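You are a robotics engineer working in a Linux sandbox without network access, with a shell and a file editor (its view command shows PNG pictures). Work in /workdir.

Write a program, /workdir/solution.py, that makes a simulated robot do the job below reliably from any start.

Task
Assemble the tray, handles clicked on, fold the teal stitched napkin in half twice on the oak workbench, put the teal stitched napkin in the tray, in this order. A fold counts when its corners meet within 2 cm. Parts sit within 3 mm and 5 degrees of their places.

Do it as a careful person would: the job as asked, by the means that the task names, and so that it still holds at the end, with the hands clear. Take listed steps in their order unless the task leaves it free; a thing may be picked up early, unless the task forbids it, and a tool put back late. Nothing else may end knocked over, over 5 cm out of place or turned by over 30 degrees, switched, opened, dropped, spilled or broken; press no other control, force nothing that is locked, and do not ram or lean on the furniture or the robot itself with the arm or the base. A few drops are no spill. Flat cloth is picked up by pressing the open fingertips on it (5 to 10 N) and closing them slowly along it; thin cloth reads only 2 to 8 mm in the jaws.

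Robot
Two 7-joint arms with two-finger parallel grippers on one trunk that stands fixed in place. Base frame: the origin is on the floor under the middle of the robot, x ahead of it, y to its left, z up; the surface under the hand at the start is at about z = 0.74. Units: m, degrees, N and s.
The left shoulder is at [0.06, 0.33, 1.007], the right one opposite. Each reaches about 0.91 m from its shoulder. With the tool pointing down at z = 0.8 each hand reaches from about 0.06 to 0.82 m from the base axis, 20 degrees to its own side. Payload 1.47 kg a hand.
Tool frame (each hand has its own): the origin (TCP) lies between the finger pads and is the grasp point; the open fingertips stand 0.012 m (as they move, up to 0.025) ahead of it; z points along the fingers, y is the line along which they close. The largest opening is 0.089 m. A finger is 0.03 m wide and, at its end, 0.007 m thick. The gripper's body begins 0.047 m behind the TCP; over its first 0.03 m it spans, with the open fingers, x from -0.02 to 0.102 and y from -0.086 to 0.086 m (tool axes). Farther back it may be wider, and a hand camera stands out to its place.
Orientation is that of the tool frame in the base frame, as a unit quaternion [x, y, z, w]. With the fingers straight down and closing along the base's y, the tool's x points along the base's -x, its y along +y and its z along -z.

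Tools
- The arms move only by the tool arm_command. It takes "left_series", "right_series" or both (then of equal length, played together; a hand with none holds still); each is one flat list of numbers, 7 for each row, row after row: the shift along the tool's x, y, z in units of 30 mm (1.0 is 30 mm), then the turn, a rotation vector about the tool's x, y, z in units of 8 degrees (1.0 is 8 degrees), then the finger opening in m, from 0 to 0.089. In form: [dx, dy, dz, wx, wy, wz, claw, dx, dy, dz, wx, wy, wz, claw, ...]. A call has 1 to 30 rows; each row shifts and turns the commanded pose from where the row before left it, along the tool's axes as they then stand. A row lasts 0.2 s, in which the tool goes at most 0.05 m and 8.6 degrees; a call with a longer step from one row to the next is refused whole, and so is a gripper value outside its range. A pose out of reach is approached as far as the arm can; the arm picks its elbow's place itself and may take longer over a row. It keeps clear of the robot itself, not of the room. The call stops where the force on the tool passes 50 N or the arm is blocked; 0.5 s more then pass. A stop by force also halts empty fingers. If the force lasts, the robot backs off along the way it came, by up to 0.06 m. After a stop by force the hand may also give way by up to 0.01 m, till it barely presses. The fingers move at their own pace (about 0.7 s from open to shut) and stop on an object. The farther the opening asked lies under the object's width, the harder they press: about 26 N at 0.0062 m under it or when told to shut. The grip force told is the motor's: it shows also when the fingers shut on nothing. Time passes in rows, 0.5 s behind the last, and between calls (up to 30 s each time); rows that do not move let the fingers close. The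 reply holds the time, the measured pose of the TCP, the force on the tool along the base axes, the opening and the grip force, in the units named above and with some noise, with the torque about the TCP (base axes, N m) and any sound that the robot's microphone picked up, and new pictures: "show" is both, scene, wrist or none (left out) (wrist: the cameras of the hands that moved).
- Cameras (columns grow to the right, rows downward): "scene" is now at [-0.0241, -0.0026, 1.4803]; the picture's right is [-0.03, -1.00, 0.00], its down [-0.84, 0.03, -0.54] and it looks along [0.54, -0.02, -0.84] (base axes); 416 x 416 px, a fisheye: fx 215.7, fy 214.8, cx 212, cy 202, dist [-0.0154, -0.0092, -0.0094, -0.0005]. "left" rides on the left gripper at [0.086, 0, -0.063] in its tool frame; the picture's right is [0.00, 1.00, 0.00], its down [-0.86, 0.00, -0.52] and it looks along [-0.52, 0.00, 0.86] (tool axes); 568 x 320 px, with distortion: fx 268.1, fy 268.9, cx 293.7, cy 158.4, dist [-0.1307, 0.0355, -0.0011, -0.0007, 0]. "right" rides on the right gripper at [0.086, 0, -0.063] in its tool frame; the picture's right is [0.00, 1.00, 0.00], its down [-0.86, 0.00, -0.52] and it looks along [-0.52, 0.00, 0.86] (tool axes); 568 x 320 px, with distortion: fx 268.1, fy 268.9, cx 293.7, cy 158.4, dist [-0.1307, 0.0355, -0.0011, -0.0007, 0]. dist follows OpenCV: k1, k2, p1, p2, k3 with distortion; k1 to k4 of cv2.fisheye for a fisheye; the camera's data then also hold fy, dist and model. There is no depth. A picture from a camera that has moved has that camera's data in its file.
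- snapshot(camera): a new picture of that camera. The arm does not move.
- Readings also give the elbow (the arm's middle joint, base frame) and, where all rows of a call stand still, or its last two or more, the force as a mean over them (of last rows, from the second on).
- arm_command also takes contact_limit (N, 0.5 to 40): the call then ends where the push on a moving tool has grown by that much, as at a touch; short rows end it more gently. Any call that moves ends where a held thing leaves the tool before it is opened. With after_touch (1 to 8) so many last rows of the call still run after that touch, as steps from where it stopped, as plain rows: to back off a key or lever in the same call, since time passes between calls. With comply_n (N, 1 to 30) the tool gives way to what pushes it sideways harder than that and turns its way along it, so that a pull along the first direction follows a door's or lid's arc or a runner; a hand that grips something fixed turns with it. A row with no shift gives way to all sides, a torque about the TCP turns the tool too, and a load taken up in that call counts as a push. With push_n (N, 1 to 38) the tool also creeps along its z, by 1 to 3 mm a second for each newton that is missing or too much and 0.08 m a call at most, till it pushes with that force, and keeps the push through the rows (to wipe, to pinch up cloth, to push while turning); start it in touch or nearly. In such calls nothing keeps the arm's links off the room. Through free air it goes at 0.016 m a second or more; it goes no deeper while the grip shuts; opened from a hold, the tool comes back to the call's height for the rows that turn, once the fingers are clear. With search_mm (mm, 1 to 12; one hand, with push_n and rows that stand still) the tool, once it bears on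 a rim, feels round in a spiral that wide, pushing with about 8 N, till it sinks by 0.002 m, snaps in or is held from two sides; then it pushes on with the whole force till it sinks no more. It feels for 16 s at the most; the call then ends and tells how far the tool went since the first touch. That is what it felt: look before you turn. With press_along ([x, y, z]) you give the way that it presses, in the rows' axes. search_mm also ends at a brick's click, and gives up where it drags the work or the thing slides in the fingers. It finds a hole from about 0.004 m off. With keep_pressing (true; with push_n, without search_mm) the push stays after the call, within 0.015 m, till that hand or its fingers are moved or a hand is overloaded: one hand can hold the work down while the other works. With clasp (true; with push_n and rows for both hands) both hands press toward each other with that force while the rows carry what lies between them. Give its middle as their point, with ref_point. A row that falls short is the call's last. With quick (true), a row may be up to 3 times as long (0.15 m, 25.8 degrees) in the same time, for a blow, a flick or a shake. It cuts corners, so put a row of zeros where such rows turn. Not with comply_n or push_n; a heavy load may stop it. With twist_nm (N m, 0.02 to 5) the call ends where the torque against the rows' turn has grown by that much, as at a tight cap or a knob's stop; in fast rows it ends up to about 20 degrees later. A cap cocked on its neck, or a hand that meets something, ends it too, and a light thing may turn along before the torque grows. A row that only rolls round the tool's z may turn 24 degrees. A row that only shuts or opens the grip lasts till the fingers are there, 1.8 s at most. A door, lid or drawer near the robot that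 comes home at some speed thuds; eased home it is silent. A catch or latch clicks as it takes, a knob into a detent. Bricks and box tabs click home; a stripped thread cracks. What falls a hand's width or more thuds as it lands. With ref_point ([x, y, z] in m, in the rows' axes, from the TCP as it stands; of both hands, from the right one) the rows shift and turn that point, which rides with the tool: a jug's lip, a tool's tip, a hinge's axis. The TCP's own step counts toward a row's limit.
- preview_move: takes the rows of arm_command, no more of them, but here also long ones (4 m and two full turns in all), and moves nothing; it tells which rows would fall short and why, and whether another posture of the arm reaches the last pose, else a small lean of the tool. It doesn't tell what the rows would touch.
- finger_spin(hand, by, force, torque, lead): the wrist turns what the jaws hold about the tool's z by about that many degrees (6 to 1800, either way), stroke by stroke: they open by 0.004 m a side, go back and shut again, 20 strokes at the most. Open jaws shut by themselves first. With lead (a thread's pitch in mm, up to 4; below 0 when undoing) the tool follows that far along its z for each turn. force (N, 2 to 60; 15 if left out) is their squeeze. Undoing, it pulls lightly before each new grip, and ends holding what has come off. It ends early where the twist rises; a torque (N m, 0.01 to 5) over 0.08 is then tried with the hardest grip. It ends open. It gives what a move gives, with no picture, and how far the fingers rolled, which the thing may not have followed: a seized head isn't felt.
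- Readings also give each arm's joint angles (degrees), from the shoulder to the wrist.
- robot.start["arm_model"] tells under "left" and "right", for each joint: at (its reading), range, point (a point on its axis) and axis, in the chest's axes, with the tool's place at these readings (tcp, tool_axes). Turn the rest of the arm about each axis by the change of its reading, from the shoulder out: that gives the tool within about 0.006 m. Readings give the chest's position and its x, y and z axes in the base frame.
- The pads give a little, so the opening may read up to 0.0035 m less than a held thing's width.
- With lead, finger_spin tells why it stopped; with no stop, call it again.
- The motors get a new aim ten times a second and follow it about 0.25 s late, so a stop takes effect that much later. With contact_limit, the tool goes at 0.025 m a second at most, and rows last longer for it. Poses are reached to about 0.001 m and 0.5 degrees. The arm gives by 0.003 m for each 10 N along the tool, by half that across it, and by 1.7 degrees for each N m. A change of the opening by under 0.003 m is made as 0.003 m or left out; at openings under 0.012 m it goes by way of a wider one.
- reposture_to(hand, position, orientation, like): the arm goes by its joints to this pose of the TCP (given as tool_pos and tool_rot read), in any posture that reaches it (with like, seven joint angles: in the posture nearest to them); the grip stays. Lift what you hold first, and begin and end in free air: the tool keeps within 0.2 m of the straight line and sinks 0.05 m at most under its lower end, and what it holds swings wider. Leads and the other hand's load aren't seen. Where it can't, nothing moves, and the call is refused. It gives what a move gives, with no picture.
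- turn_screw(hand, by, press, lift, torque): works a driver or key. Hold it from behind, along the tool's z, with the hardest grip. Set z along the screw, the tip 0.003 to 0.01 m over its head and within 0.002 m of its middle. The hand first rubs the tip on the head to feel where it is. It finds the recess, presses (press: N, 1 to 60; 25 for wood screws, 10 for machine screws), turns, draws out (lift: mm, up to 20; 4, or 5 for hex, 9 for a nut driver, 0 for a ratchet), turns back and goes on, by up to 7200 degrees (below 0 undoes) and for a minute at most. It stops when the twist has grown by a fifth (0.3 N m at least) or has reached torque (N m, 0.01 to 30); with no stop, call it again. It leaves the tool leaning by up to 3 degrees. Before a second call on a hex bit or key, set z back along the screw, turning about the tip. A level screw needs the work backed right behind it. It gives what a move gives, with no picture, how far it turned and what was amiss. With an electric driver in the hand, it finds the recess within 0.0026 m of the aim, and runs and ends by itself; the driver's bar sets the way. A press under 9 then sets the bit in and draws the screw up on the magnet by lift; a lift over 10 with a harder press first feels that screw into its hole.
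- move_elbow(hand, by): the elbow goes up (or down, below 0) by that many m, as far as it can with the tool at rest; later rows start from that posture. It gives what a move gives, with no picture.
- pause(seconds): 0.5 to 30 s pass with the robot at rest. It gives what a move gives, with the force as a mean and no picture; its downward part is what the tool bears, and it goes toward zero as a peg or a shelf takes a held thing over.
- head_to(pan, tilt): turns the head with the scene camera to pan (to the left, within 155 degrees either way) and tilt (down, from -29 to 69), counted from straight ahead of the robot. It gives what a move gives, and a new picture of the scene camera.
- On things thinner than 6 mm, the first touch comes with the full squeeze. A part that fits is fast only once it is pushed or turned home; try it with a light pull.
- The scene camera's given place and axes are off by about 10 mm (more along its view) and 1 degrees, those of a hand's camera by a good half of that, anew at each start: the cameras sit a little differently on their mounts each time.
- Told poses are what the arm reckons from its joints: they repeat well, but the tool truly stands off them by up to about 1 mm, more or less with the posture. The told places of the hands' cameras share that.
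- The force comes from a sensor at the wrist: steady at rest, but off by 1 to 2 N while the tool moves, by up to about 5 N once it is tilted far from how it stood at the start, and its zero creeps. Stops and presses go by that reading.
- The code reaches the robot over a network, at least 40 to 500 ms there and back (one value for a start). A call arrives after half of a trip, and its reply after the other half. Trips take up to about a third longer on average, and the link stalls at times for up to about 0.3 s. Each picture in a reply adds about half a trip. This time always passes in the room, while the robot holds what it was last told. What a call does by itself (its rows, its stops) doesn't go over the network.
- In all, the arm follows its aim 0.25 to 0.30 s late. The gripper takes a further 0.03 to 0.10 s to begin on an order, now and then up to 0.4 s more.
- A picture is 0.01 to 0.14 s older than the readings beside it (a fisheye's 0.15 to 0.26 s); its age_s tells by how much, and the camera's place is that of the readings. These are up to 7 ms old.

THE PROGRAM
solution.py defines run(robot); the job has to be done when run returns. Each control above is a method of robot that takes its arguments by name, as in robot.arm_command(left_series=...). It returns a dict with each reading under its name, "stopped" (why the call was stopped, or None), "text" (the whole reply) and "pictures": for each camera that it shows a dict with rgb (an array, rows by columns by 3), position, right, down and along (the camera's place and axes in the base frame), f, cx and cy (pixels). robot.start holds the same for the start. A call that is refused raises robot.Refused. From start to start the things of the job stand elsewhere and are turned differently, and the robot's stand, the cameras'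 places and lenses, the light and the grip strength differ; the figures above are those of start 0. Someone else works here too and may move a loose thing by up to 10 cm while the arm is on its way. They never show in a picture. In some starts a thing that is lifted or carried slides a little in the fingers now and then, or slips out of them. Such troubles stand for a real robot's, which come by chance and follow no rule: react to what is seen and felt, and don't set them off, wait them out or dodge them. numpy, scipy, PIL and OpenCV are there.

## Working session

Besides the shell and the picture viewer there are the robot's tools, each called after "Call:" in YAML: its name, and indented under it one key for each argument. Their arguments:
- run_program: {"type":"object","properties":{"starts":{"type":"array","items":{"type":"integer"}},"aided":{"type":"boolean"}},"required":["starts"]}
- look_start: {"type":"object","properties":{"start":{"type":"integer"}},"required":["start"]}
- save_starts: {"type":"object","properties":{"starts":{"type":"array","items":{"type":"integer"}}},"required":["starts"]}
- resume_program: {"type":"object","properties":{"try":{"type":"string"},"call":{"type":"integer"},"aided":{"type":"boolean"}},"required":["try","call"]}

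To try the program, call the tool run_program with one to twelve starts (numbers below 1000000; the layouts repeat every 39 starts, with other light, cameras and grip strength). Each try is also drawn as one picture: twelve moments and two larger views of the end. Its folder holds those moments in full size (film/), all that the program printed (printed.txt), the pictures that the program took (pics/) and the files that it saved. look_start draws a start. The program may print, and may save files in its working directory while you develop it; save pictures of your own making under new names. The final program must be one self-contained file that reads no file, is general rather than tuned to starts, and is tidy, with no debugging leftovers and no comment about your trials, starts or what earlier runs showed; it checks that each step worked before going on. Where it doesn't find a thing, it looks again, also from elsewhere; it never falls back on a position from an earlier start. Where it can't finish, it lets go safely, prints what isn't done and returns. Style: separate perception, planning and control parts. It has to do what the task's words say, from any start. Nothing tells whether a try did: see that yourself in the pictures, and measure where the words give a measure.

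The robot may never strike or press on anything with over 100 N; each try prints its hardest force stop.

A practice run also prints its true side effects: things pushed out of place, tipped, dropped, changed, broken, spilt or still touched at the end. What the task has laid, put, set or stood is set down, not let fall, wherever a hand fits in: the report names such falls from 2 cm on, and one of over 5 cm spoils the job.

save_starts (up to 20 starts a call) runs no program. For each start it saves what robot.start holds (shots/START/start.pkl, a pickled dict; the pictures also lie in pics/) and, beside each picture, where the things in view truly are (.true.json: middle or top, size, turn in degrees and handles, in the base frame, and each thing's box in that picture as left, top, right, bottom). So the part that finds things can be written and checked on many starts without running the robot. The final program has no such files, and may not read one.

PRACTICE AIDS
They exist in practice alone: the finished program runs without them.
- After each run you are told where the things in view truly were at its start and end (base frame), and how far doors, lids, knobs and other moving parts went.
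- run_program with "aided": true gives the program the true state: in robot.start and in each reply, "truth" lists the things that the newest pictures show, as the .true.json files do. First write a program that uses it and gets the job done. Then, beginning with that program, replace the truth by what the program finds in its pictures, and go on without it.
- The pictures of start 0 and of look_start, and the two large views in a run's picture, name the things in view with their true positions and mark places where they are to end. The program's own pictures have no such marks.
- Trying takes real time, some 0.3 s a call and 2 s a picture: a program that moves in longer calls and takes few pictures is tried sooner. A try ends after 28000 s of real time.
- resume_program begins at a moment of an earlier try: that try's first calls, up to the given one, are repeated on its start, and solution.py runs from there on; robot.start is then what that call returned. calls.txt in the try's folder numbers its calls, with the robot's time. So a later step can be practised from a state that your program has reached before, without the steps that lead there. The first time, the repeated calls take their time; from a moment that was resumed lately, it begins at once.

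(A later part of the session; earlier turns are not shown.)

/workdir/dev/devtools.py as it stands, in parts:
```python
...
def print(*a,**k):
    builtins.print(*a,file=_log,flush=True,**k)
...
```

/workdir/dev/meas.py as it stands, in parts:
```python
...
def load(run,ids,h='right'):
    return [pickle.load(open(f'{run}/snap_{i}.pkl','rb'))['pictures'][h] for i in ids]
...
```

```bash
cd /workdir; cat dev/xl.py; cat dev/x_n12.py
```

```text
def setup(robot):
    rd=dict(robot.start); rd.setdefault('arm_model',pickle.load(open('/workdir/shots/0/start.pkl','rb'))['arm_model'])
    return rd,Arm(robot,'left',rd),Arm(robot,'right',rd)
def extra(A):
    return [l[:150] for l in A.heard.split('\n') if 'reach' in l or not l.startswith(('right','left','clock','stopped','chest','head'))]
def go(A,*g,**k):
    s=A.move(*g,**k); print('  go',A.hand[0],s and s[:70],mm(A.pose.p-g[-1].p),A.read('force'),A.width,extra(A)); return s
def cam_pose(target,dist,facing,pitch):
    M=tool_axes(facing,pitch); return Pose(target-M@np.array([-0.52,0,0.855])*dist-M@np.array([0.086,0,-0.063]),M)
def nap(rd):
    t=[t for t in rd['truth'] if 'stitched' in t['name']]
    if not t: return None
    print('   nap',t[0].get('own_corners'),t[0].get('top_z'),{k:v for k,v in t[0].items() if k not in('own_corners','corners','name','box','centre','top_z')}); return np.array(t[0]['own_corners'])
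def pinch(A,p,facing,op=0.04,push=7,pitch=0):
    A.opening=op
    g=Pose([p[0],p[1],0.742+fingertip_depth(op)],tool_axes(facing,pitch))
    go(A,g.shifted(Z*0.05)); go(A,g.shifted(Z*0.004))
    A.play(A.still(5),push_n=push); print('  pushed',mm(A.pose.p),A.read('force'),extra(A))
    rows=[[0]*6+[w] for w in list(np.arange(op-0.004,0.011,-0.004))+[0,0,0]]
    A.opening=0; A.play(rows,push_n=push); print('  pinched',mm(A.pose.p),A.read('force'),A.width,A.read('finger_force'),extra(A))
def variant(name='q'):
    import fcntl
    with open('/workdir/dev/queue.txt','r+') as f:
        fcntl.flock(f,fcntl.LOCK_EX); ls=f.read().split('\n'); f.seek(0); f.truncate(); f.write('\n'.join(ls[1:]))
    print('VARIANT',ls[0]); return eval('dict('+ls[0]+')')
def play2(L,R,rl,rr,**k):
    for i in range(0,len(rl),30):
        rep=L.call('arm_command',left_series=[float(v) for r in rl[i:i+30] for v in r],right_series=[float(v) for r in rr[i:i+30] for v in r],**k)
        if rep['stopped']: return rep['stopped']
def go2(L,R,gl,gr,step=0.04,rest=0,**k):
    PL,PR=[L.pose],[R.pose]
    for a,b in zip(gl,gr):
        pa,pb=L.between(PL[-1],a,step),R.between(PR[-1],b,step); n=max(len(pa),len(pb))
        PL+=L.between(PL[-1],a,step,count=n); PR+=R.between(PR[-1],b,step,count=n)
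    s=play2(L,R,L.rows(PL[1:])+L.still(rest),R.rows(PR[1:])+R.still(rest),**k)
    print('  go2',s and s[:90],mm(L.pose.p-gl[-1].p),mm(R.pose.p-gr[-1].p),L.read('force'),R.read('force'),L.width,R.width,extra(L)); return s
def pinch2(L,R,gl,gr,op,push=7,hi=0.05,slow=1):
    L.opening=R.opening=op
    go2(L,R,[gl.shifted(Z*hi),gl.shifted(Z*0.003)],[gr.shifted(Z*hi),gr.shifted(Z*0.003)])
    play2(L,R,L.still(5),R.still(5),push_n=push)
    rows=[[0]*6+[w] for w in list(np.repeat(np.arange(op-0.004,0.011,-0.004),slow))+[0,0,0]]
    L.opening=R.opening=0; play2(L,R,rows,rows,push_n=push)
    print('  pinched',mm(L.pose.p-gl.p),mm(R.pose.p-gr.p),L.read('force'),R.read('force'),L.width,R.width,extra(L))
def lay_path(p,d,length,lean,top=0.012,extra_=0.02,zend=0.004):
    # p: tool pose at the pinch
    tipp=p([0,0,0.0245]); ax=np.cross(Z,d)
    def at(s,z,l): return p.shifted(d*s+Z*z).turned(ax,l,tipp+d*s+Z*z)
    up=[at(0,length+top,0)]
    dn=[at(0.02,length-0.008,0),at(0.02+length*0.6,length*0.45,lean*0.5),at(0.02+length,0.018,lean),at(0.02+length+extra_,zend+0.01*np.sin(np.radians(lean)),lean)]
    return up,dn
def spread(C): return round(1000*max(np.linalg.norm((a-b)[:2]) for a in C for b in C),1)

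def J(L,R): print('   J',np.round(L.read('joint angles')).tolist(),np.round(R.read('joint angles')).tolist())
def tip_pose(p,facing,lean,op):
    A=tool_axes(facing,-lean); t=np.array([0,0,fingertip_depth(op)])
    return Pose(np.array(p)-A@t+Z*0.015*np.sin(np.radians(lean)),A)
def lay2(L,R,F0,F1,length,lean,z=0.0,carry=0.02):
    # F0: frame of the pinch line (x = lay direction) now, F1: where the fold edge is to end
    rel=[F0.inv()@A.pose for A in(L,R)]
    def at(s,h,l): return (F1@Pose([s,0,h+z],turn(Y,l)))
    up=F0.shifted(Z*(length+carry+z))
    go2(L,R,[up@rel[0]],[up@rel[1]],step=0.02)
    s0=-length-0.035
    st=at(s0,length+carry,0); go2(L,R,[st@rel[0]],[st@rel[1]],step=0.02,rest=5); J(L,R)
    path=[at(s0,length+0.008,0),at(s0+0.02,length-0.008,0),at(s0+0.02+0.6*length,0.45*length,lean/2),at(-0.015,0.018,lean),at(0,0.008+0.01*np.sin(np.radians(lean)),lean)]
    go2(L,R,[p@rel[0] for p in path],[p@rel[1] for p in path],step=0.015,rest=1); J(L,R)
    L.opening=R.opening=0.03; play2(L,R,L.still(4),R.still(4))
    out=F1.R[:,0]*0.025+Z*0.06
    go2(L,R,[L.pose.shifted(out)],[R.pose.shifted(out)])
class Cl:
    """cloth experiment kit"""
    def __init__(s,robot,v,I=None):
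        s.rd,s.L,s.R=setup(robot); s.v=v; v.update(variant()); s.I=I
        s.PL,s.PR=Pose([0.52,0.42,0.95],tool_axes(0)),Pose([0.52,-0.3,0.95],tool_axes(0))
    def C(s):
        t=truth(s.rd,'teal stitched napkin')[0]; s.topz=t['top_z']; C=np.array(t['own_corners'])
        if s.I is None:
            o=np.argsort(-C[:,0]); fl,fr=sorted(o[:2],key=lambda i:-C[i,1]); nl,nr=sorted(o[2:],key=lambda i:-C[i,1]); s.I=[fl,nl,fr,nr]; print('I',s.I)
        return C[s.I]
    def rel(s,F,C=None): return np.round(F.inv()(s.C() if C is None else C)*1000).astype(int).tolist()
    def top(s,n,c):
        A=s.L; A.opening=0.089; A.move(cam_pose(np.array(c),0.22,0,10).shifted(X*0.02),rest=2); save(n,A.look()); return s.C()
    def mv(s,arms,goals,**k):
        if len(arms)==2: return go2(s.L,s.R,goals[0],goals[1],**k)
        return go(arms[0],*goals[0],**k)
    def play(s,arms,rows,**k):
        if len(arms)==2: return play2(s.L,s.R,rows,rows,**k)
        return arms[0].play(rows,**k)
    def pinch(s,arms,G,op,push=9,slow=2,hi=0.05):
        for A in arms: A.opening=op
        s.mv(arms,[[g.shifted(Z*hi),g.shifted(Z*0.004)] for g in G]); s.play(arms,arms[0].still(5),push_n=push)
        for A in arms: A.opening=0
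        s.play(arms,[[0]*6+[w] for w in list(np.repeat(np.arange(op-0.004,0.011,-0.004),slow))+[0,0,0]],push_n=push)
        print('S widths',[A.width for A in arms])
    def carrier(s,arms,F0,ten=0):
        rel=[F0.inv()@A.pose for A in arms]; rel=[r.shifted(Y*np.sign(r.p[1])*ten) for r in rel]
        return lambda Fs,**k: s.mv(arms,[[F@r for F in Fs] for r in rel],**k)
    def lay(s,arms,F0,F1,length,lean=20,ten=0,over=0.02,ze=0.01):
        mv=s.carrier(arms,F0,ten); at=lambda x,h,l:F1@Pose([x,0,h],turn(Y,l))
        s0=-length-0.035; st=at(s0,length+over,0)
        mv([F0.shifted(Z*(length+over))]+[Pose(F0.p+t*(st.p-F0.p)*[1,1,0]+Z*(length+over),turn(Z,t*wrap(heading(st.R[:,0])-heading(F0.R[:,0])))@F0.R) for t in(0.25,0.5,0.75)]+[st],step=0.02,rest=5); print('S hang',s.rel(st))
        mv([at(s0,length+0.008,0),at(s0+0.02,length-0.008,0),at(s0+0.02+0.6*length,0.45*length,lean/2),at(-0.015,0.02,lean),at(0,ze,lean)],step=0.015,rest=1)
        for A in arms: A.opening=0.03
        mv([at(0.016,ze+0.003,lean)],step=0.004); mv([at(0.05,ze+0.01,lean),at(0.06,0.07,lean)],step=0.012)
    def strip(s,C,w=0.058):
        e=unit((C[0]+C[1]-C[2]-C[3])*[1,1,0]); d=np.cross(e,Z); c=C.mean(0)*[1,1,0]+Z*0.7425
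        return Pose(c+d*w,turn(Z,heading(e)))
    def spin(s,F0,goal,tp=4):
        L=s.L; rel=Pose([0,0,fingertip_depth(0.089)],tool_axes(-90)); L.opening=0.089
        go(L,(F0@rel).shifted(Z*0.05),(F0@rel).shifted(Z*0.003)); L.play(L.still(4),push_n=tp)
        dz=L.pose.p[2]-(F0@rel).p[2]
        ps=L.between(L.pose,(goal@rel).shifted(Z*dz),0.01,turn_step=4); L.play(L.rows(ps),push_n=tp); go(L,L.pose.shifted(Z*0.05))
    def start(s):
        L,R=s.L,s.R; L.reposture(s.PL); R.reposture(s.PR); L.call('head_to',pan=10,tilt=55); C=s.C(); s.T=T=np.array(truth(s.rd,'tray')[0]['top'])
        N=s.flat(C); goal=Pose([min(0.47,T[0]-0.14),T[1]+0.255,0.7415])
        rel=Pose([-0.122+0.022,0,fingertip_depth(0.089)],tool_axes(0))
        go(L,(N@rel).shifted(Z*0.05),(N@rel).shifted(Z*0.003)); L.play(L.still(4),push_n=4)
        dz=L.pose.p[2]-(N@rel).p[2]
        go(L,(goal@rel).shifted(Z*dz),step=0.012,push_n=4); go(L,L.pose.shifted(Z*0.05)); return s.C()
    def flat(s,C): return Pose(C.mean(0)*[1,1,0]+Z*0.7415,turn(Z,heading(C[0]+C[2]-C[1]-C[3])))
def nap_rect(pic,z=0.744):
    V=View(pic,Lens()); rgb=cv2.GaussianBlur(V.rgb,(0,0),0.8)+4; c=np.log(rgb[...,2]/rgb[...,0]); g=rgb[...,1]
    cb=np.median(c); gb=np.median(g); m=((c>cb+0.25)&(g>0.85*gb)).astype(np.uint8)
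    cs=max(cv2.findContours(m,cv2.RETR_EXTERNAL,cv2.CHAIN_APPROX_NONE)[0],key=cv2.contourArea)[:,0].astype(float)
    P=V.on_level(cs,z)[:,:2].astype(np.float32); (cx,cy),(w,h),a=cv2.minAreaRect(P)
    if a>45: a-=90; w,h=h,w
    print('S rect',mm([cx,cy,w,h]).round().tolist(),round(a),'fill',round(cv2.contourArea(P)/w/h,2)); return np.array([cx,cy,z]),w,h,a
def firm(K,arms,G,op,push=8,lim=0.005):
    for t in range(4):
        K.pinch(arms,[g.shifted(g.R[:,0]*0.003*(t%3)) for g in G],op,push,slow=1,hi=0.03)
        for k in range(2):
            if all(A.width<lim for A in arms): return
            rows=[[[0]*6+[w if A.width>=lim else 0] for w in (0.014,0.014,0.014,0,0,0,0)] for A in arms]
            (play2(K.L,K.R,*rows,push_n=3) if len(arms)==2 else arms[0].play(rows[0],push_n=3)); print('S again',[A.width for A in arms])
        if all(A.width<lim for A in arms) or t==3: return
        for A in arms: A.opening=op+0.006
        K.play(arms,[[0]*6+[w] for w in np.arange(0.012,op+0.0061,0.004)],push_n=6); K.mv(arms,[[A.pose.shifted(Z*0.02)] for A in arms])
def lay3(K,arms,F0,F1,length,lean=20,ten=0,over=0.02,ze=0.01,rel=0.03,mode=0):
    mv=K.carrier(arms,F0,ten); at=lambda x,h,l:F1@Pose([x,0,h],turn(Y,l))
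    s0=-length-0.035; st=at(s0,length+over,0)
    mv([F0.shifted(Z*(length+over))]+[Pose(F0.p+t*(st.p-F0.p)*[1,1,0]+Z*(length+over),turn(Z,t*wrap(heading(st.R[:,0])-heading(F0.R[:,0])))@F0.R) for t in(0.25,0.5,0.75)]+[st],step=0.02,rest=3); print('S hang',K.rel(st))
    mv([at(s0,length+0.008,0),at(s0+0.02,length-0.008,0),at(s0+0.02+0.6*length,0.45*length,lean/2),at(-0.015,0.02,lean),at(0,ze,lean)],step=0.015,rest=1)
    if mode==2:
        mv([at(0.003,0.003,0)],step=0.005); K.play(arms,arms[0].still(3),push_n=4)
        for A in arms: A.opening=rel
        K.play(arms,[[0]*6+[w] for w in np.arange(0.012,rel+0.001,0.004)],push_n=5); K.mv(arms,[[A.pose.shifted(Z*0.05)] for A in arms]); return
    for A in arms: A.opening=rel
    if mode==0: mv([at(0.016,ze+0.003,lean)],step=0.004); mv([at(0.05,ze+0.01,lean),at(0.06,0.07,lean)],step=0.012)
    else: K.play(arms,arms[0].still(2)); mv([at(0.04,ze,lean)],step=0.008); mv([at(0.06,0.07,lean)],step=0.03)
def lay4(K,arms,F0,F1,length,lean=25,ten=0,over=0.02,ze=0.009,rel=0.03,drag=0.04,lifted=0,name=None):
    mv=K.carrier(arms,F0,ten); at=lambda x,h,l:F1@Pose([x,0,h],turn(Y,l))
    s0=-length-0.02-drag; st=at(s0,length+over,0); up=Z*(length+over-lifted)
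    mv([F0.shifted(up)]+[Pose(F0.p+t*(st.p-F0.p)*[1,1,0]+up,turn(Z,t*wrap(heading(st.R[:,0])-heading(F0.R[:,0])))@F0.R) for t in(0.25,0.5,0.75)]+[st],step=0.02,rest=3); print('S hang',K.rel(st))
    mv([at(s0+0.005,length+0.004,0),at(s0+0.035,length-0.012,0),at(s0+0.035+0.6*length,0.45*length,lean/2),at(-drag+0.01,0.025,lean),at(-0.008,0.016,lean),at(0,ze,lean)],step=0.015,rest=1); print('S laid',K.rel(F1))
    if name: save(name,arms[0].look())
    for A in arms: A.opening=rel
    K.play(arms,arms[0].still(3)); mv([at(0.02,0.05,lean),at(0.02,0.08,0)],step=0.02)
def firm2(K,arms,gf,ops,push=8,lim=0.005):
    for t,op in enumerate(ops):
        K.pinch(arms,gf(op,t),op,push,slow=1,hi=0.03)
        if not all(A.width<lim for A in arms):
            rows=[[[0]*6+[w if A.width>=lim else 0] for w in (0.014,0.014,0.014,0,0,0,0)] for A in arms]
            (play2(K.L,K.R,*rows,push_n=3) if len(arms)==2 else arms[0].play(rows[0],push_n=3)); print('S again',[A.width for A in arms])
        if all(A.width<lim for A in arms) or t==len(ops)-1: return
        for A in arms: A.opening=op+0.006
        K.play(arms,[[0]*6+[w] for w in np.arange(0.012,op+0.0061,0.004)],push_n=6); K.mv(arms,[[A.pose.shifted(Z*0.02)] for A in arms])
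def run(robot):
    v=dict(op=0.04,lean=25,ze=0.009,rel=0.03,drag=0.04,off=0.025,op2=0.04,off3=0.015,op3=0.04,ten=0.0015,sh=0.0,psi=-1,sh2=0.0,b=0.018,in3=0.022); K=Cl(robot,v); L,R=K.L,K.R
    def top(n,c): C=K.top(n,c); return C,nap_rect(pickle.load(open(n+'.pkl','rb')))
    C=K.start(); T=K.T; op=v['op']; kw={k:v[k] for k in('lean','ze','rel','drag')}
    for t in range(4):
        C=K.C(); N=K.flat(C); e=N.R[:,1]
        G=[tip_pose(((C[a]+C[b])/2-s*e*v['b']-N.R[:,0]*v['sh'])*[1,1,0]+Z*0.7415,heading(s*e),0,op) for a,b,s in((0,1,1),(2,3,-1))]
        K.pinch([L,R],G,op,9); d=N.inv()(K.C())-N.inv()(C); print('S pinch',np.round(d[:,0]*1000).astype(int).tolist())
        if max(abs(d[0,0]+d[1,0]),abs(d[2,0]+d[3,0]))<0.009 or t==3: break
        L.opening=R.opening=op+0.01; K.play([L,R],[[0]*6+[w] for w in np.arange(0.012,op+0.0101,0.004)],push_n=6); K.mv([L,R],[[A.pose.shifted(Z*0.02)] for A in (L,R)])
    F1=Pose([0.46,T[1]+0.245,0.7415]); lay4(K,[L,R],N,F1,0.114,ten=v['ten'],name='l1',**kw)
    R.reposture(K.PR); C,(c,w,h,a)=top('w1',F1([-0.04,0,0])); print('RESULT1',[mm((C[a]-C[b]))[:2].tolist() for a,b in((0,1),(2,3))],K.topz)
    F0=K.strip(C); op=v['op2']
    F0=F0.shifted(-F0.R[:,0]*v['sh2']); arms=[L]
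    firm2(K,arms,lambda op,t:[tip_pose(F0([0,v['off']+0.004*t,0]),heading(-F0.R[:,1])+v['psi'],0,op)],[op,0.06,0.036,0.054]); print('S pinch',K.rel(F0,K.C()-C+F0.p))
    F1=Pose([0.47,T[1]+0.215,0.7435]); lay4(K,arms,F0,F1,0.114,name='l2',**kw)
    C,(c,w,h,a)=top('w2',F1([-0.04,0,0])); print('RESULT2',spread(C),K.rel(F1),K.topz)
    op=v['op3']; S=Pose(c,turn(Z,a)); k=S.inv()(C)
    F0=S@Pose([w/2-v['in3'],0,0]); off=v['off3']; F1=Pose([0.47,T[1]+0.215,0.7435])
    firm2(K,[L],lambda op,t:[tip_pose(F0([0,off+0.004*t,0]),a+90,0,op)],[op,0.034,0.048]); print('S pinch',K.rel(F0,K.C()-C+F0.p))
    kw['drag']=0.02; lay4(K,[L],F0,F1,0.105,**kw)
    C,_=top('w3',F1([-0.04,0,0])); print('RESULT3',spread(C),K.rel(F1),K.topz)
```

```bash
cd /workdir; cat dev/x_side1.py dev/x_h1.py dev/x_h2.py; cat dev/dv.py; cat dev/cl.sh dev/logs.sh dev/pk.py dev/multi.sh; python3 -c "
import json
print(json.dumps(json.load(open('shots/0/pics/000_scene.true.json'))) if False else '')
"; ls shots/0 shots/0/pics
```

```text
def groove_edges(g=3.25,c=83):
    S=[]
    for s in(-1,1):
        for e in(-1,1):
            S.append(((-76,s*c+e*g,14),(76,s*c+e*g,14),(0,-e,0)))
            S.append(((s*c+e*g,-76,14),(s*c+e*g,76,14),(-e,0,0)))
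    return S
G=Edges(groove_edges())
def calibrate(R,T):
    lens=Lens(); V=[]
    def view(target,dist,facing,pitch):
        A=tool_axes(facing,pitch)
        g=Pose(target-A@np.array([-0.52,0,0.855])*dist-A@np.array([0.086,0,-0.063]),A)
        if R.spare_reach(g)<0.005: return
        R.move(g,rest=3); V.append(View(R.look(),lens))
    view(T+[0,0,0],0.26,0,20); view(T,0.21,80,25); view(T,0.23,-110,-10); view(T,0.20,0,5)
    def usable(view,world,px):
        tool=view.told@CAMERA_SEAT.inv()
        boxes=[(tool@Pose([0,s*0.060,-0.018]),np.array([0.019,0.019,0.034])) for s in(-1,1)]
        boxes.append((Pose(T+[0,-0.145,0.027]),np.array([.098,.003,.021])))
        return ~hidden_by(boxes,view.pose().p,world)
    x=np.zeros(10); pri=np.r_[Lens.PRIOR[:6],.02,.02,.01,.1]
    B=lambda x:Pose(T+x[6:9],turn(Z,np.degrees(x[9])))
    for span in(12,6,3,2,1.5):
        M=[G.match(v,B(x),span,usable) for v in V]
        f=lambda y:np.concatenate([softened(edge_misfit(v,B(y*pri),m,np.r_[(y*pri)[:6],0,0,0,0]),span/4)/0.5 for v,m in zip(V,M)]+[y])
        r=least_squares(f,x/pri,max_nfev=8); x=r.x*pri; lens.error[:6]=x[:6]
    print('calib',mm(x[:3]),dg(x[3:6]),mm(x[6:9]),dg(x[9]))
    return lens,B(x)
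def run(robot):
    rd=dict(robot.start); R=Arm(robot,'right',rd); L=Arm(robot,'left',rd)
    T=np.array(truth(rd,'tray')[0]['top'])-[0,0,0.014]
    L.reposture(Pose([0.40,0.50,1.0],tool_axes(25)))
    R.reposture(Pose([0.45,-0.25,1.0],tool_axes(0)))
    lens,K=calibrate(R,T); save('cal',(lens.error,K.p,K.R))
    def sides(): return [(t['centre'],t['yaw'],t['tilt'],t['foot_top_z']) for t in rd['truth'] if 'side' in t['name']]
    def snap(n): 
        p=R.look(); save(n,p); print(n,sides(),R.read('tool_pos'),R.read('force'),R.width)
    def go(g,**k):
        s=R.move(g,**k); print('  go',s,mm(R.pose.p-g.p),dg(rotation_vector(R.pose.R@g.R.T)),R.read('force'),R.read('ft_torque'),R.read('joint angles'),[l for l in R.heard.split('\n') if 'sound' in l or 'heard' in l])
    for k,(iy,pitch,s,dest) in enumerate([(1,15,-0.01,Pose([0.083,0,0.010],turn(Z,90))),(3,0,-0.0,Pose([-0.083,0,0.010],turn(Z,90))),(0,20,-0.01,Pose([0,0.083,0.010])),(2,0,-0.0,Pose([0,-0.083,0.010]))]):
        S=K@Pose([0,RACK[iy][1],0.006]); A=tool_axes(0,pitch)
        depth=fingertip_depth(0.006)*np.cos(np.radians(pitch))+0.015*np.sin(np.radians(pitch))
        grasp=Pose([s,0,0.014+depth],A)
        R.opening=0.026
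        go((S@grasp).shifted(Z*0.05),rest=2); snap(f'a{k}')
        go(S@grasp,rest=1); R.grip(0.0,2); print(R.heard if k==0 else '')
        go((S@grasp).shifted(Z*0.06),rest=2); snap(f'b{k}')
        D=K@dest@grasp
        go(D.shifted(Z*0.06)); h=0.010 if k<2 else 0.038
        go(D.shifted(Z*h),rest=3); snap(f'c{k}')
        go(D.shifted(-Z*0.002),step=0.003,contact_limit=6); print(R.heard if k==0 else ''); snap(f'd{k}')
        R.grip(0.026,1); go(D.shifted(Z*0.07),rest=2); snap(f'e{k}')
def run(robot):
    rd=dict(robot.start); rd.setdefault('arm_model',pickle.load(open('/workdir/shots/0/start.pkl','rb'))['arm_model'])
    R=Arm(robot,'right',rd); L=Arm(robot,'left',rd)
    def hs(): return [(t['centre'],t['yaw'],t['tilt'],t['foot_top_z']) for t in rd['truth'] if 'handle' in t['name']]
    def snap(n,A=R): 
        p=A.look(); save(n,p); print(n,hs(),R.read('tool_pos'),R.width)
    def go(g,**k):
        s=R.move(g,**k); print('  go',s and s[:70],mm(R.pose.p-g.p),R.read('force'),R.read('joint angles'))
    def aim(A,target,dist,facing,pitch):
        M=tool_axes(facing,pitch); A.move(Pose(target-M@np.array([-0.52,0,0.855])*dist-M@np.array([0.086,0,-0.063]),M),rest=3)
    H=Pose([0.738,-0.335,0.7438],turn(Z,-130)@turn(X,97))   # z toward the bail
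    print(H.R[:,2])
    R.opening=0.065
    go(Pose([0.6,-0.3,0.9],tool_axes(0)))
    # plain vertical pick, stage it
    tip=fingertip_depth(0.044)
    g=Pose(H([0,0,-0.010])*[1,1,0]+[0,0,0.741+tip],tool_axes(140))
    go(g.shifted(Z*0.05),rest=2); snap('a'); go(g,rest=1); R.grip(0,2); snap('b')
    go(g.shifted(Z*0.07)); 
    s=Pose([0.45,-0.55,g.p[2]],tool_axes(90))
    go(s.shifted(Z*0.07)); go(s,rest=1); R.grip(0.065); go(s.shifted(Z*0.04),rest=2); snap('c')
    # the bail now points to +y; pick with the tool leaning back over the bail, camera up
    pitch=60; A=tool_axes(-90,pitch); c=np.array([0.45,-0.55,0.7412])
    corner=A@np.array([-0.015,0,tip])
    g=Pose(c+[0,0.002,0]-corner,A)
    go(Pose([0.45,-0.55,0.85],tool_axes(0))); go(g.shifted(Z*0.06),rest=2); snap('d'); go(g.shifted(Z*0.01)); go(g,rest=1); R.grip(0,2); snap('e')
    go(g.shifted(Z*0.06)); 
    up=g.shifted(Z*0.06).turned(X,97,c+[0,0,0.06]); go(up,rest=2); snap('f')
def run(robot):
    rd=dict(robot.start); rd.setdefault('arm_model',pickle.load(open('/workdir/shots/0/start.pkl','rb'))['arm_model'])
    R=Arm(robot,'right',rd); L=Arm(robot,'left',rd)
    def hs(): return [(t['centre'],t['yaw'],t['tilt'],t['foot_top_z']) for t in rd['truth'] if 'handle' in t['name']][:1]
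    def snap(n,A=R): 
        p=A.look(); save(n,p); print(n,hs(),R.read('tool_pos'),R.width)
    def go(g,**k):
        s=R.move(g,**k); print('  go',s and s[:70],mm(R.pose.p-g.p),R.read('force'),R.read('joint angles'),[l for l in R.heard.split('\n') if not l.startswith(('right','clock','stopped'))])
    def aim(A,target,dist,facing,pitch):
        M=tool_axes(facing,pitch); A.move(Pose(target-M@np.array([-0.52,0,0.855])*dist-M@np.array([0.086,0,-0.063]),M),rest=3)
    R.opening=0.065; tip=fingertip_depth(0.044)
    H=Pose([0.449,-0.541,0.7440],turn(X,-97))
    pitch=70; A=tool_axes(-90,pitch); c=H([0,0,-0.018+0.009]); c[2]=0.7412
    g=Pose(c-A@np.array([-0.015,0,tip]),A)
    go(Pose([0.45,-0.55,0.85],tool_axes(0))); go(g.shifted(Z*0.06)); go(g.shifted(Z*0.01)); go(g,rest=1); R.grip(0,2); snap('e')
    rel=H.inv()@R.pose
    go(g.shifted(Z*0.04))
    U=Pose([0.45,-0.55,0.758])
    go((U@rel).shifted(Z*0.03)); go((U@rel).shifted(Z*0.004),rest=1); snap('f'); go((U@rel).shifted(-Z*0.003),step=0.002,contact_limit=3); snap('g')
    R.grip(0.065); go((U@rel).shifted(Z*0.06),rest=1); snap('h')
    t=[t for t in rd['truth'] if 'handle' in t['name']][0]; U=Pose(t['centre'],turn(Z,wrap(2*t['yaw'])/2)); U.p+=[0,0.001,0]
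    R.opening=0.035
    rel=Pose([0,0,-0.018+0.006+fingertip_depth(0.01)],tool_axes(0))
    go((U@rel).shifted(Z*0.05),rest=1); snap('i'); go(U@rel,rest=1); R.grip(0,2); snap('j')
    go((U@rel).shifted(Z*0.08))
    D=Pose([0.5883,0.0600,0.784+0.018-0.010])@rel
    go(D.shifted(Z*0.045)); go(D.shifted(Z*0.022),rest=3); snap('k')
    L.move(Pose([0.588,0.17,0.85],tool_axes(-90,20)),rest=2) if 0 else None
    go(D.shifted(-Z*0.004),step=0.002,contact_limit=5); snap('l')
    go(D.shifted(-Z*0.008),step=0.002,contact_limit=15); snap('m')
    go(D.shifted(-Z*0.008),step=0.002,contact_limit=15); snap('n')
    R.grip(0.035); go(D.shifted(Z*0.05),rest=1); snap('o')
    aim(R,D.p+[0,0,-0.02],0.14,90,45); snap('p')
import sys,pickle,time,json,glob,os; sys.path.insert(0,'/workdir/dev')
from sol import *
np.set_printoptions(linewidth=200,suppress=True,precision=2)
def rect(view,pose,U,V,u0,u1,v0,v1,off=(0,0,0),k=8,gain=1.5,step=5):
    u=np.arange(u0,u1,1/k);v=np.arange(v1,v0,-1/k)
    P=(np.array(off)+u[None,:,None]*np.array(U)+v[:,None,None]*np.array(V))*MM
    m=view.project(pose(P)).astype(np.float32)
    im=np.clip(cv2.remap(view.rgb[:,:,::-1].copy(),m[...,0],m[...,1],cv2.INTER_CUBIC)*gain,0,255).astype(np.uint8)
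    for a in range(-300,300,step):
        x=int(round((a-u0)*k));y=int(round((v1-a)*k))
        if 0<=x<im.shape[1]: im[::8,x]=(0,255,0); cv2.putText(im,str(a),(x+1,10),0,0.35,(0,255,255),1)
        if 0<=y<im.shape[0]: im[y,::8]=(0,255,0); cv2.putText(im,str(a),(1,y-1),0,0.35,(0,255,255),1)
    return im
def tile(ims,cols,out='dev/v.png'):
    H=max(i.shape[0] for i in ims);W=max(i.shape[1] for i in ims)
    ims=[cv2.copyMakeBorder(i,0,H-i.shape[0],0,W-i.shape[1],0) for i in ims]
    while len(ims)%cols: ims.append(ims[0]*0)
    cv2.imwrite(out,np.vstack([np.hstack(ims[r:r+cols]) for r in range(0,len(ims),cols)]))
def ld(f): return pickle.load(open(f,'rb'))
#!/bin/bash
cd /workdir; date; dev/logs.sh "${1:-VARIANT|RESULT|^S (widths|again|pinch|tent|hang|laid)|Trace}" 130 | sed 's/S widths/w/; s/S again/a/; s/, /,/g; s/^S //; s/runs.//' | awk '/^(w|a) /{printf "%s ",$0; next}{print}'
#!/bin/bash
cd /workdir; n=$(ls -d runs/*/ | tail -1 | cut -c6-8)
for d in runs/${n}_*; do echo == $d; grep -E "${1:-.}" $d/log.txt | cut -c1-${2:-200}; done
import sys,pickle,cv2,numpy as np,glob
# pk.py dir cols scale names...   (scene pictures are cropped to the middle)
d=sys.argv[1]; d=sorted(glob.glob('/workdir/runs/*/'))[-1] if d=='-' else d
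cols=int(sys.argv[2]); s=float(sys.argv[3]); ims=[]
for n in sys.argv[4:]:
    p=pickle.load(open(f'{d}/{n}.pkl','rb')); im=p['rgb'][:,:,::-1]
    if im.shape[0]==416: im=cv2.resize(im[110:270,66:350],(568,320),interpolation=cv2.INTER_CUBIC)
    im=cv2.resize(np.clip(im*1.25,0,255).astype(np.uint8),None,fx=s,fy=s,interpolation=cv2.INTER_AREA if s<1 else cv2.INTER_CUBIC); cv2.putText(im,n,(4,14),0,0.5,(0,255,255),1); ims.append(im)
while len(ims)%cols: ims.append(ims[0]*0)
cv2.imwrite('/workdir/dev/v.png',np.vstack([np.hstack(ims[r:r+cols]) for r in range(0,len(ims),cols)]))
#!/bin/bash
# multi.sh scale names... : one row per run of the latest batch
cd /workdir; n=$(ls -d runs/*/ | tail -1 | cut -c6-8); s=$1; shift; i=0; fs=""
for d in runs/${n}_*; do python3 dev/pk.py $d $# $s "$@"; cp dev/v.png dev/t$i.png; fs="$fs dev/t$i.png"; i=$((i+1)); done
python3 -c "
import cv2,numpy as np,sys;cv2.imwrite('dev/v.png',np.vstack([cv2.imread(f) for f in sys.argv[1:]]))" $fs

shots/0:
pics
start.pkl

shots/0/pics:
000_left.json
000_left.png
000_left.true.json
000_right.json
000_right.png
000_right.true.json
000_scene.json
000_scene.png
000_scene.true.json
```

Call:
look_start:
  start: 0

```text
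clock: 0.0
left_tool_pos: [0.4882, 0.217, 0.9947]
left_tool_rot: [-0.001, 1.0, 0.0, 0.001]
left_force: [0.0, 0.0, 0.0]
left_ft_torque: [0.0, 0.0, 0.0]
left_grip_width: 0.0887
left_finger_force: 0.1
left_joint angles: [96.3, -24.8, -71.4, 118.0, -24.8, 71.9, -145.2]
left_elbow: [0.121, 0.4321, 1.28]
right_tool_pos: [0.5721, -0.3074, 1.0094]
right_tool_rot: [-0.001, 1.0, -0.001, 0.002]
right_force: [0.0, 0.0, 0.0]
right_ft_torque: [0.0, 0.0, 0.0]
right_grip_width: 0.0887
right_finger_force: 0.0
right_joint angles: [113.4, -40.3, -87.9, 99.3, -40.7, 84.1, -149.0]
right_elbow: [0.1831, -0.482, 1.2323]
chest position: [-0.0002, -0.0001, 1.0071]
chest axes: [[1.0, 0.0004, 0.0], [-0.0004, 1.0, 0.0], [0.0, 0.0, 1.0]]
head pan, tilt: [-1.9, 57.1]
pictures: runs/033_start0/pics/000_scene.png, runs/033_start0/pics/000_right.png, runs/033_start0/pics/000_left.png
```

View /workdir/runs/033_start0/pics/000_scene.png

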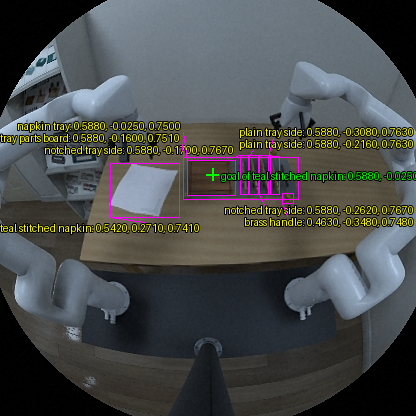

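View /workdir/runs/033_start0/pics/000_right.png

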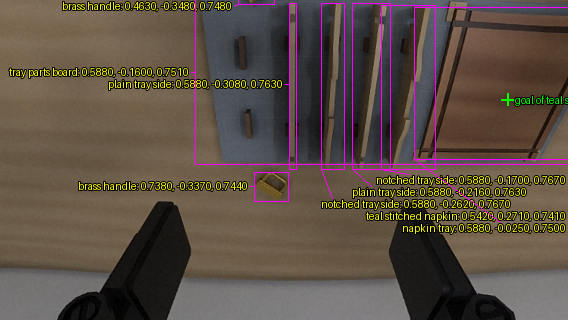

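```bash
cd /workdir; cat shots/0/pics/000_scene.true.json | python3 -c "
import json,sys
d=json.load(sys.stdin)
for t in (d if isinstance(d,list) else d.get('things',d)): print(t)
"; ls runs | tr '\n' ' '
```

```text
{'name': 'notched tray side', 'centre': [0.588, -0.17, 0.767], 'size': [0.196, 0.006, 0.042], 'yaw': 0.0, 'tilt': 0, 'foot_top_z': [0.746, 0.788], 'box': [240, 155, 248, 194]}
{'name': 'plain tray side', 'centre': [0.588, -0.216, 0.763], 'size': [0.196, 0.006, 0.034], 'yaw': 0.0, 'tilt': 0, 'foot_top_z': [0.746, 0.78], 'box': [249, 155, 258, 194]}
{'name': 'notched tray side', 'centre': [0.588, -0.262, 0.767], 'size': [0.196, 0.006, 0.042], 'yaw': 0.0, 'tilt': 0, 'foot_top_z': [0.746, 0.788], 'box': [259, 155, 270, 194]}
{'name': 'plain tray side', 'centre': [0.588, -0.308, 0.763], 'size': [0.196, 0.006, 0.034], 'yaw': 0.0, 'tilt': 0, 'foot_top_z': [0.746, 0.78], 'box': [268, 156, 279, 194]}
{'name': 'brass handle', 'centre': [0.738, -0.337, 0.744], 'size': [0.044, 0.01, 0.036], 'yaw': -130.0, 'tilt': 97, 'foot_top_z': [0.738, 0.751]}
{'name': 'brass handle', 'centre': [0.463, -0.348, 0.748], 'size': [0.044, 0.01, 0.036], 'yaw': -152.0, 'tilt': 101, 'foot_top_z': [0.736, 0.76], 'box': [282, 193, 293, 203]}
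{'name': 'teal stitched napkin', 'centre': [0.542, 0.271, 0.741], 'corners': [[0.395, 0.182, 0.743], [0.634, 0.118, 0.741], [0.694, 0.354, 0.742], [0.456, 0.418, 0.741]], 'top_z': 0.743, 'own_corners': [[0.634, 0.118, 0.741], [0.694, 0.354, 0.742], [0.456, 0.418, 0.741], [0.395, 0.182, 0.743]], 'lies_open': 1.0, 'box': [110, 163, 179, 217]}
{'name': 'oak workbench', 'top': [0.598, -0.34, 0.74], 'size': [1.69, 0.79], 'yaw': -90.0}
{'name': 'tray', 'top': [0.588, -0.025, 0.754], 'size': [0.16, 0.16], 'yaw': -90.0}
{'name': 'tray parts board', 'centre': [0.588, -0.16, 0.751], 'size': [0.5, 0.22, 0.022], 'yaw': -90.0, 'tilt': 0, 'foot_top_z': [0.74, 0.762], 'box': [183, 157, 298, 199]}
{'name': 'napkin tray', 'centre': [0.588, -0.025, 0.75], 'size': [0.196, 0.196, 0.008], 'yaw': -90.0, 'tilt': 0, 'foot_top_z': [0.746, 0.754], 'box': [187, 160, 235, 195]}
002_start1 004_start0 006_start0 007_start0 008_start0 008_start22 008_start24 008_start9 009_start0 010_start0 011_start0 012_start0 013_start22 013_start61 014_start100 014_start22 014_start61 015_start22 015_start61 016_start22 017_start22 018_start26 018_start65 019_start0 019_start13 019_start2 019_start4 020_start0 020_start11 020_start12 020_start2 021_start0 021_start1 021_start2 021_start4 022_start1 023_start1 024_start1 025_start1 026_start1 027_start1 028_start1 029_start1 030_start0 030_start1 030_start11 030_start12 030_start13 030_start2 030_start22 030_start24 030_start4 030_start9 031_start0 031_start1 031_start11 031_start12 031_start13 031_start2 031_start22 031_start24 031_start26 031_start4 031_start61 031_start9 032_start0 032_start1 032_start11 032_start12 032_start13 032_start2 032_start22 032_start24 032_start4 032_start9 033_start0 
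```

```bash
cd /workdir; for r in 009 010 011 012; do echo == $r; ls runs/${r}_start0 | tr '\n' ' '; echo; tail -5 runs/${r}_start0/calls.txt | cut -c1-150; done; cat runs/011_start0/printed.txt | cut -c1-220 | head -40;  cat runs/012_start0/printed.txt | cut -c1-220 | head -40; cat runs/012_start0/log.txt 2>/dev/null | head
```

```text
== 009
a0.pkl a1.pkl a2.pkl a3.pkl b0.pkl b1.pkl b2.pkl b3.pkl c0.pkl c1.pkl c2.pkl c3.pkl cal.pkl calls.txt d0.pkl d1.pkl d2.pkl d3.pkl e0.pkl e1.pkl e2.pkl e3.pkl film film.png log.txt pics printed.txt solution.py 
63 92.9 s arm_command
64 93.0 s snapshot
65 94.3 s arm_command
66 95.7 s arm_command
67 95.8 s snapshot
== 010
a.pkl b.pkl c.pkl calls.txt d.pkl e.pkl f.pkl film film.png log.txt pics printed.txt solution.py 
85 125.5 s arm_command
86 125.5 s snapshot
87 126.8 s arm_command
88 130.8 s arm_command
89 130.9 s snapshot
== 011
calls.txt e.pkl f.pkl film film.png g.pkl h.pkl i.pkl j.pkl k.pkl l.pkl log.txt m.pkl n.pkl o.pkl p.pkl pics printed.txt solution.py 
110 159.0 s arm_command
111 160.3 s arm_command
112 160.3 s snapshot
113 164.7 s arm_command
114 164.7 s snapshot
== 012
calls.txt film film.png log.txt pics printed.txt s1.pkl s2.pkl s3.pkl s4.pkl solution.py w0.pkl w1.pkl w3.pkl w4.pkl 
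17 32.2 s arm_command
18 33.2 s arm_command
19 33.3 s snapshot
20 36.8 s arm_command
21 36.9 s snapshot
   nap [[0.634, 0.118, 0.741], [0.694, 0.354, 0.742], [0.456, 0.418, 0.741], [0.395, 0.182, 0.743]] 0.743 {'lies_open': 1.0}
  go l None [-0.75 -1.28  0.91] [0.1, 0.0, -0.2] 0.04 []
  go l None [ 0.95 -0.08  0.91] [0.2, 0.8, 0.4] 0.04 []
  pushed [641.4 242.2 764.6] [-1.0, 1.2, 7.7] []
  pinched [642.  242.  765.3] [-1.2, 0.4, 6.5] 0.0023 4.0 []
  go l None [-1.54  0.63 -4.6 ] [0.1, 0.3, 0.2] 0.0023 []
   nap [[0.65, 0.176, 0.741], [0.677, 0.301, 0.741], [0.476, 0.412, 0.741], [0.416, 0.175, 0.743]] 0.814 {'lies_open': 0.83}
  go l None [-0.1  -0.22 -0.5 ] [-0.1, 0.6, -0.2] 0.0023 []
   nap [[0.569, 0.254, 0.749], [0.574, 0.276, 0.754], [0.476, 0.412, 0.741], [0.416, 0.175, 0.743]] 0.844 {'lies_open': 0.59}
  go l None [1.21 0.26 1.4 ] [0.1, 0.6, 3.8] 0.0023 []
```

```bash
cd /workdir; cat runs/011_start0/log.txt | cut -c1-230; python3 dev/pk.py runs/011_start0 3 0.7 e f g h i j k l m n o p
```

```text
  go None [-0.2  0.   0.5] [0.0, 0.0, 0.1] [-43.4, 5.6, 14.1, 131.3, -2.1, 43.2, -27.7] ['left_tool_pos: [0.4003, 0.4998, 1.0003]', 'left_tool_rot: [0.976, 0.216, -0.002, 0.001]', 'left_force: [-0.1, 0.6, 0.1]', 'left_ft_torque: [
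  go None [0.6  0.14 1.39] [0.1, -0.2, 0.4] [-15.9, 22.7, 17.5, 135.7, -84.6, 78.1, 157.0] ['left_tool_pos: [0.4002, 0.4998, 1.0003]', 'left_tool_rot: [0.976, 0.216, -0.001, 0.001]', 'left_force: [-0.1, 0.3, 0.0]', 'left_ft_torque
  go None [-0.8   0.54 -1.11] [0.0, 0.0, 0.3] [-14.6, 31.8, 15.6, 132.8, -87.5, 78.2, 163.1] ['left_tool_pos: [0.4003, 0.4999, 1.0003]', 'left_tool_rot: [0.976, 0.216, -0.001, 0.001]', 'left_force: [0.0, 0.4, 0.5]', 'left_ft_torqu
  go None [ 0.3  -0.46  0.29] [0.2, -0.2, 0.1] [-14.4, 33.5, 15.2, 132.0, -88.2, 78.1, 163.9] ['left_tool_pos: [0.4003, 0.4998, 1.0003]', 'left_tool_rot: [0.976, 0.216, -0.002, 0.001]', 'left_force: [-0.1, 0.3, 0.4]', 'left_ft_tor
e [([0.463, -0.347, 0.748], -151.0, 101, [0.736, 0.76])] [0.4493, -0.5335, 0.7636] 0.0
  go None [-0.2   0.54 -0.21] [-0.2, -0.3, 0.3] [-14.6, 26.3, 16.0, 134.8, -85.9, 77.9, 159.6] ['left_tool_pos: [0.4003, 0.4998, 1.0003]', 'left_tool_rot: [0.976, 0.216, -0.002, 0.001]', 'left_force: [-0.2, 0.2, 0.5]', 'left_ft_to
  go None [ 0.2  -0.03  0.14] [-0.2, 0.1, 0.4] [-67.3, 28.4, 29.0, 114.5, 8.8, 57.9, 45.2] ['left_tool_pos: [0.4004, 0.4996, 1.0003]', 'left_tool_rot: [0.976, 0.216, -0.002, 0.001]', 'left_force: [0.0, 0.2, 0.6]', 'left_ft_torque:
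  go None [ 0.6  -0.43  1.44] [-0.2, 0.5, 3.5] [-66.3, 31.8, 27.8, 114.1, 8.0, 55.5, 44.3] ['left_tool_pos: [0.4002, 0.4999, 1.0003]', 'left_tool_rot: [0.976, 0.216, -0.001, 0.001]', 'left_force: [-0.5, 0.2, 0.4]', 'left_ft_torque
f [([0.565, -0.474, 0.744], -162.0, 97, [0.738, 0.751])] [0.4509, -0.5708, 0.7685] 0.0
  go stopped in row 2 (right hand): the force on the tool changed by as muc [ 0.6  -0.43  8.44] [-0.2, 0.5, 1.0] [-66.2, 31.8, 27.7, 114.0, 8.0, 55.6, 44.4] ['left_tool_pos: [0.4003, 0.4998, 1.0003]', 'left_tool_rot: [0.976, 0.216
g [([0.565, -0.474, 0.744], -162.0, 97, [0.738, 0.751])] [0.4509, -0.5708, 0.7685] 0.0
  go None [0.3  0.47 0.94] [-0.3, 0.3, 0.1] [-67.0, 24.7, 28.7, 113.5, 10.4, 62.3, 44.8] ['left_tool_pos: [0.4003, 0.4998, 1.0003]', 'left_tool_rot: [0.976, 0.216, -0.002, 0.001]', 'left_force: [-0.6, 0.2, 0.1]', 'left_ft_torque: 
h [([0.565, -0.474, 0.744], -162.0, 97, [0.738, 0.751])] [0.4506, -0.5699, 0.824] 0.0647
  go None [ 0.9  -0.8  -0.65] [0.1, 0.0, 0.2] [-53.7, 29.9, 40.8, 113.8, -26.9, 46.0, -15.3] ['left_tool_pos: [0.4003, 0.4998, 1.0003]', 'left_tool_rot: [0.976, 0.216, -0.001, 0.001]', 'left_force: [-0.1, 0.1, 0.4]', 'left_ft_torq
i [([0.565, -0.474, 0.744], -162.0, 97, [0.738, 0.751])] [0.5659, -0.4738, 0.8062] 0.0348
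  go None [ 1.7   1.8  10.15] [-6.8, 2.8, 20.9] [-51.2, 34.4, 37.3, 114.2, -30.4, 41.1, -13.6] ['left_tool_pos: [0.3998, 0.5002, 1.0003]', 'left_tool_rot: [0.976, 0.216, -0.001, 0.001]', 'left_force: [-0.3, 0.4, 0.4]', 'left_ft_to
j [([0.567, -0.472, 0.745], -162.0, 99, [0.737, 0.753])] [0.5676, -0.4728, 0.7692] 0.0304
  go stopped in row 2 (right hand): the held thing left the tool; the comma [ -3.5    0.9  -13.95] [-0.3, 0.1, -0.3] [-55.2, 27.2, 42.6, 114.7, -25.4, 47.5, -15.8] ['left_tool_pos: [0.4004, 0.4998, 1.0003]', 'left_tool_rot: [0.976
  go None [ 1.1  -0.8   0.35] [-0.2, 0.0, 0.3] [12.3, 50.4, 38.6, 71.5, -31.2, 68.5, 51.7] ['left_tool_pos: [0.4003, 0.4997, 1.0003]', 'left_tool_rot: [0.976, 0.216, -0.002, 0.001]', 'left_force: [0.0, 0.4, 0.4]', 'left_ft_torque:
  go None [-0.3   1.2   0.35] [-0.2, 0.1, 0.1] [12.5, 51.7, 37.7, 73.1, -31.9, 65.5, 52.5] ['left_tool_pos: [0.4003, 0.4998, 1.0003]', 'left_tool_rot: [0.976, 0.216, -0.002, 0.001]', 'left_force: [-0.2, 0.4, 0.2]', 'left_mean forc
k [([0.463, -0.347, 0.748], -151.0, 101, [0.736, 0.76])] [0.588, 0.0612, 0.8272] 0.0
  go stopped in row 13 (right hand): the force on the tool changed by as mu [0.1  0.4  7.65] [0.0, -0.3, 0.9] [12.8, 52.9, 36.7, 73.9, -32.3, 63.3, 52.7] ['left_tool_pos: [0.4003, 0.4998, 1.0003]', 'left_tool_rot: [0.976, 0.216, -
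l [([0.463, -0.347, 0.748], -151.0, 101, [0.736, 0.76])] [0.5884, 0.0604, 0.8085] 0.0
  go stopped in row 6 (right hand): the force on the tool changed by as muc [ 0.    0.6  11.55] [-0.2, -0.7, 1.6] [12.8, 52.9, 36.5, 74.0, -31.9, 63.2, 52.7] ['left_tool_pos: [0.4002, 0.4998, 1.0003]', 'left_tool_rot: [0.976, 0.21
m [([0.463, -0.347, 0.748], -151.0, 101, [0.736, 0.76])] [0.5883, 0.0606, 0.8084] 0.0
  go stopped in row 6 (right hand): the force on the tool changed by as muc [ 0.    1.   11.55] [0.0, -0.7, 1.6] [13.1, 52.8, 36.2, 73.8, -31.8, 63.2, 52.6] ['left_tool_pos: [0.4003, 0.4998, 1.0003]', 'left_tool_rot: [0.976, 0.216
n [([0.463, -0.347, 0.748], -151.0, 101, [0.736, 0.76])] [0.5883, 0.061, 0.8084] 0.0
  go None [1.1  0.2  0.45] [-0.2, -0.1, 0.0] [13.3, 49.6, 37.0, 71.2, -29.5, 68.6, 51.1] ['left_tool_pos: [0.4003, 0.4998, 1.0003]', 'left_tool_rot: [0.976, 0.216, -0.002, 0.001]', 'left_force: [-0.2, -0.1, 0.4]', 'left_ft_torque:
o [([0.463, -0.347, 0.748], -151.0, 101, [0.736, 0.76])] [0.5894, 0.0602, 0.8553] 0.0348
p [([0.463, -0.347, 0.748], -151.0, 101, [0.736, 0.76])] [0.5877, 0.0108, 0.816] 0.0348
```

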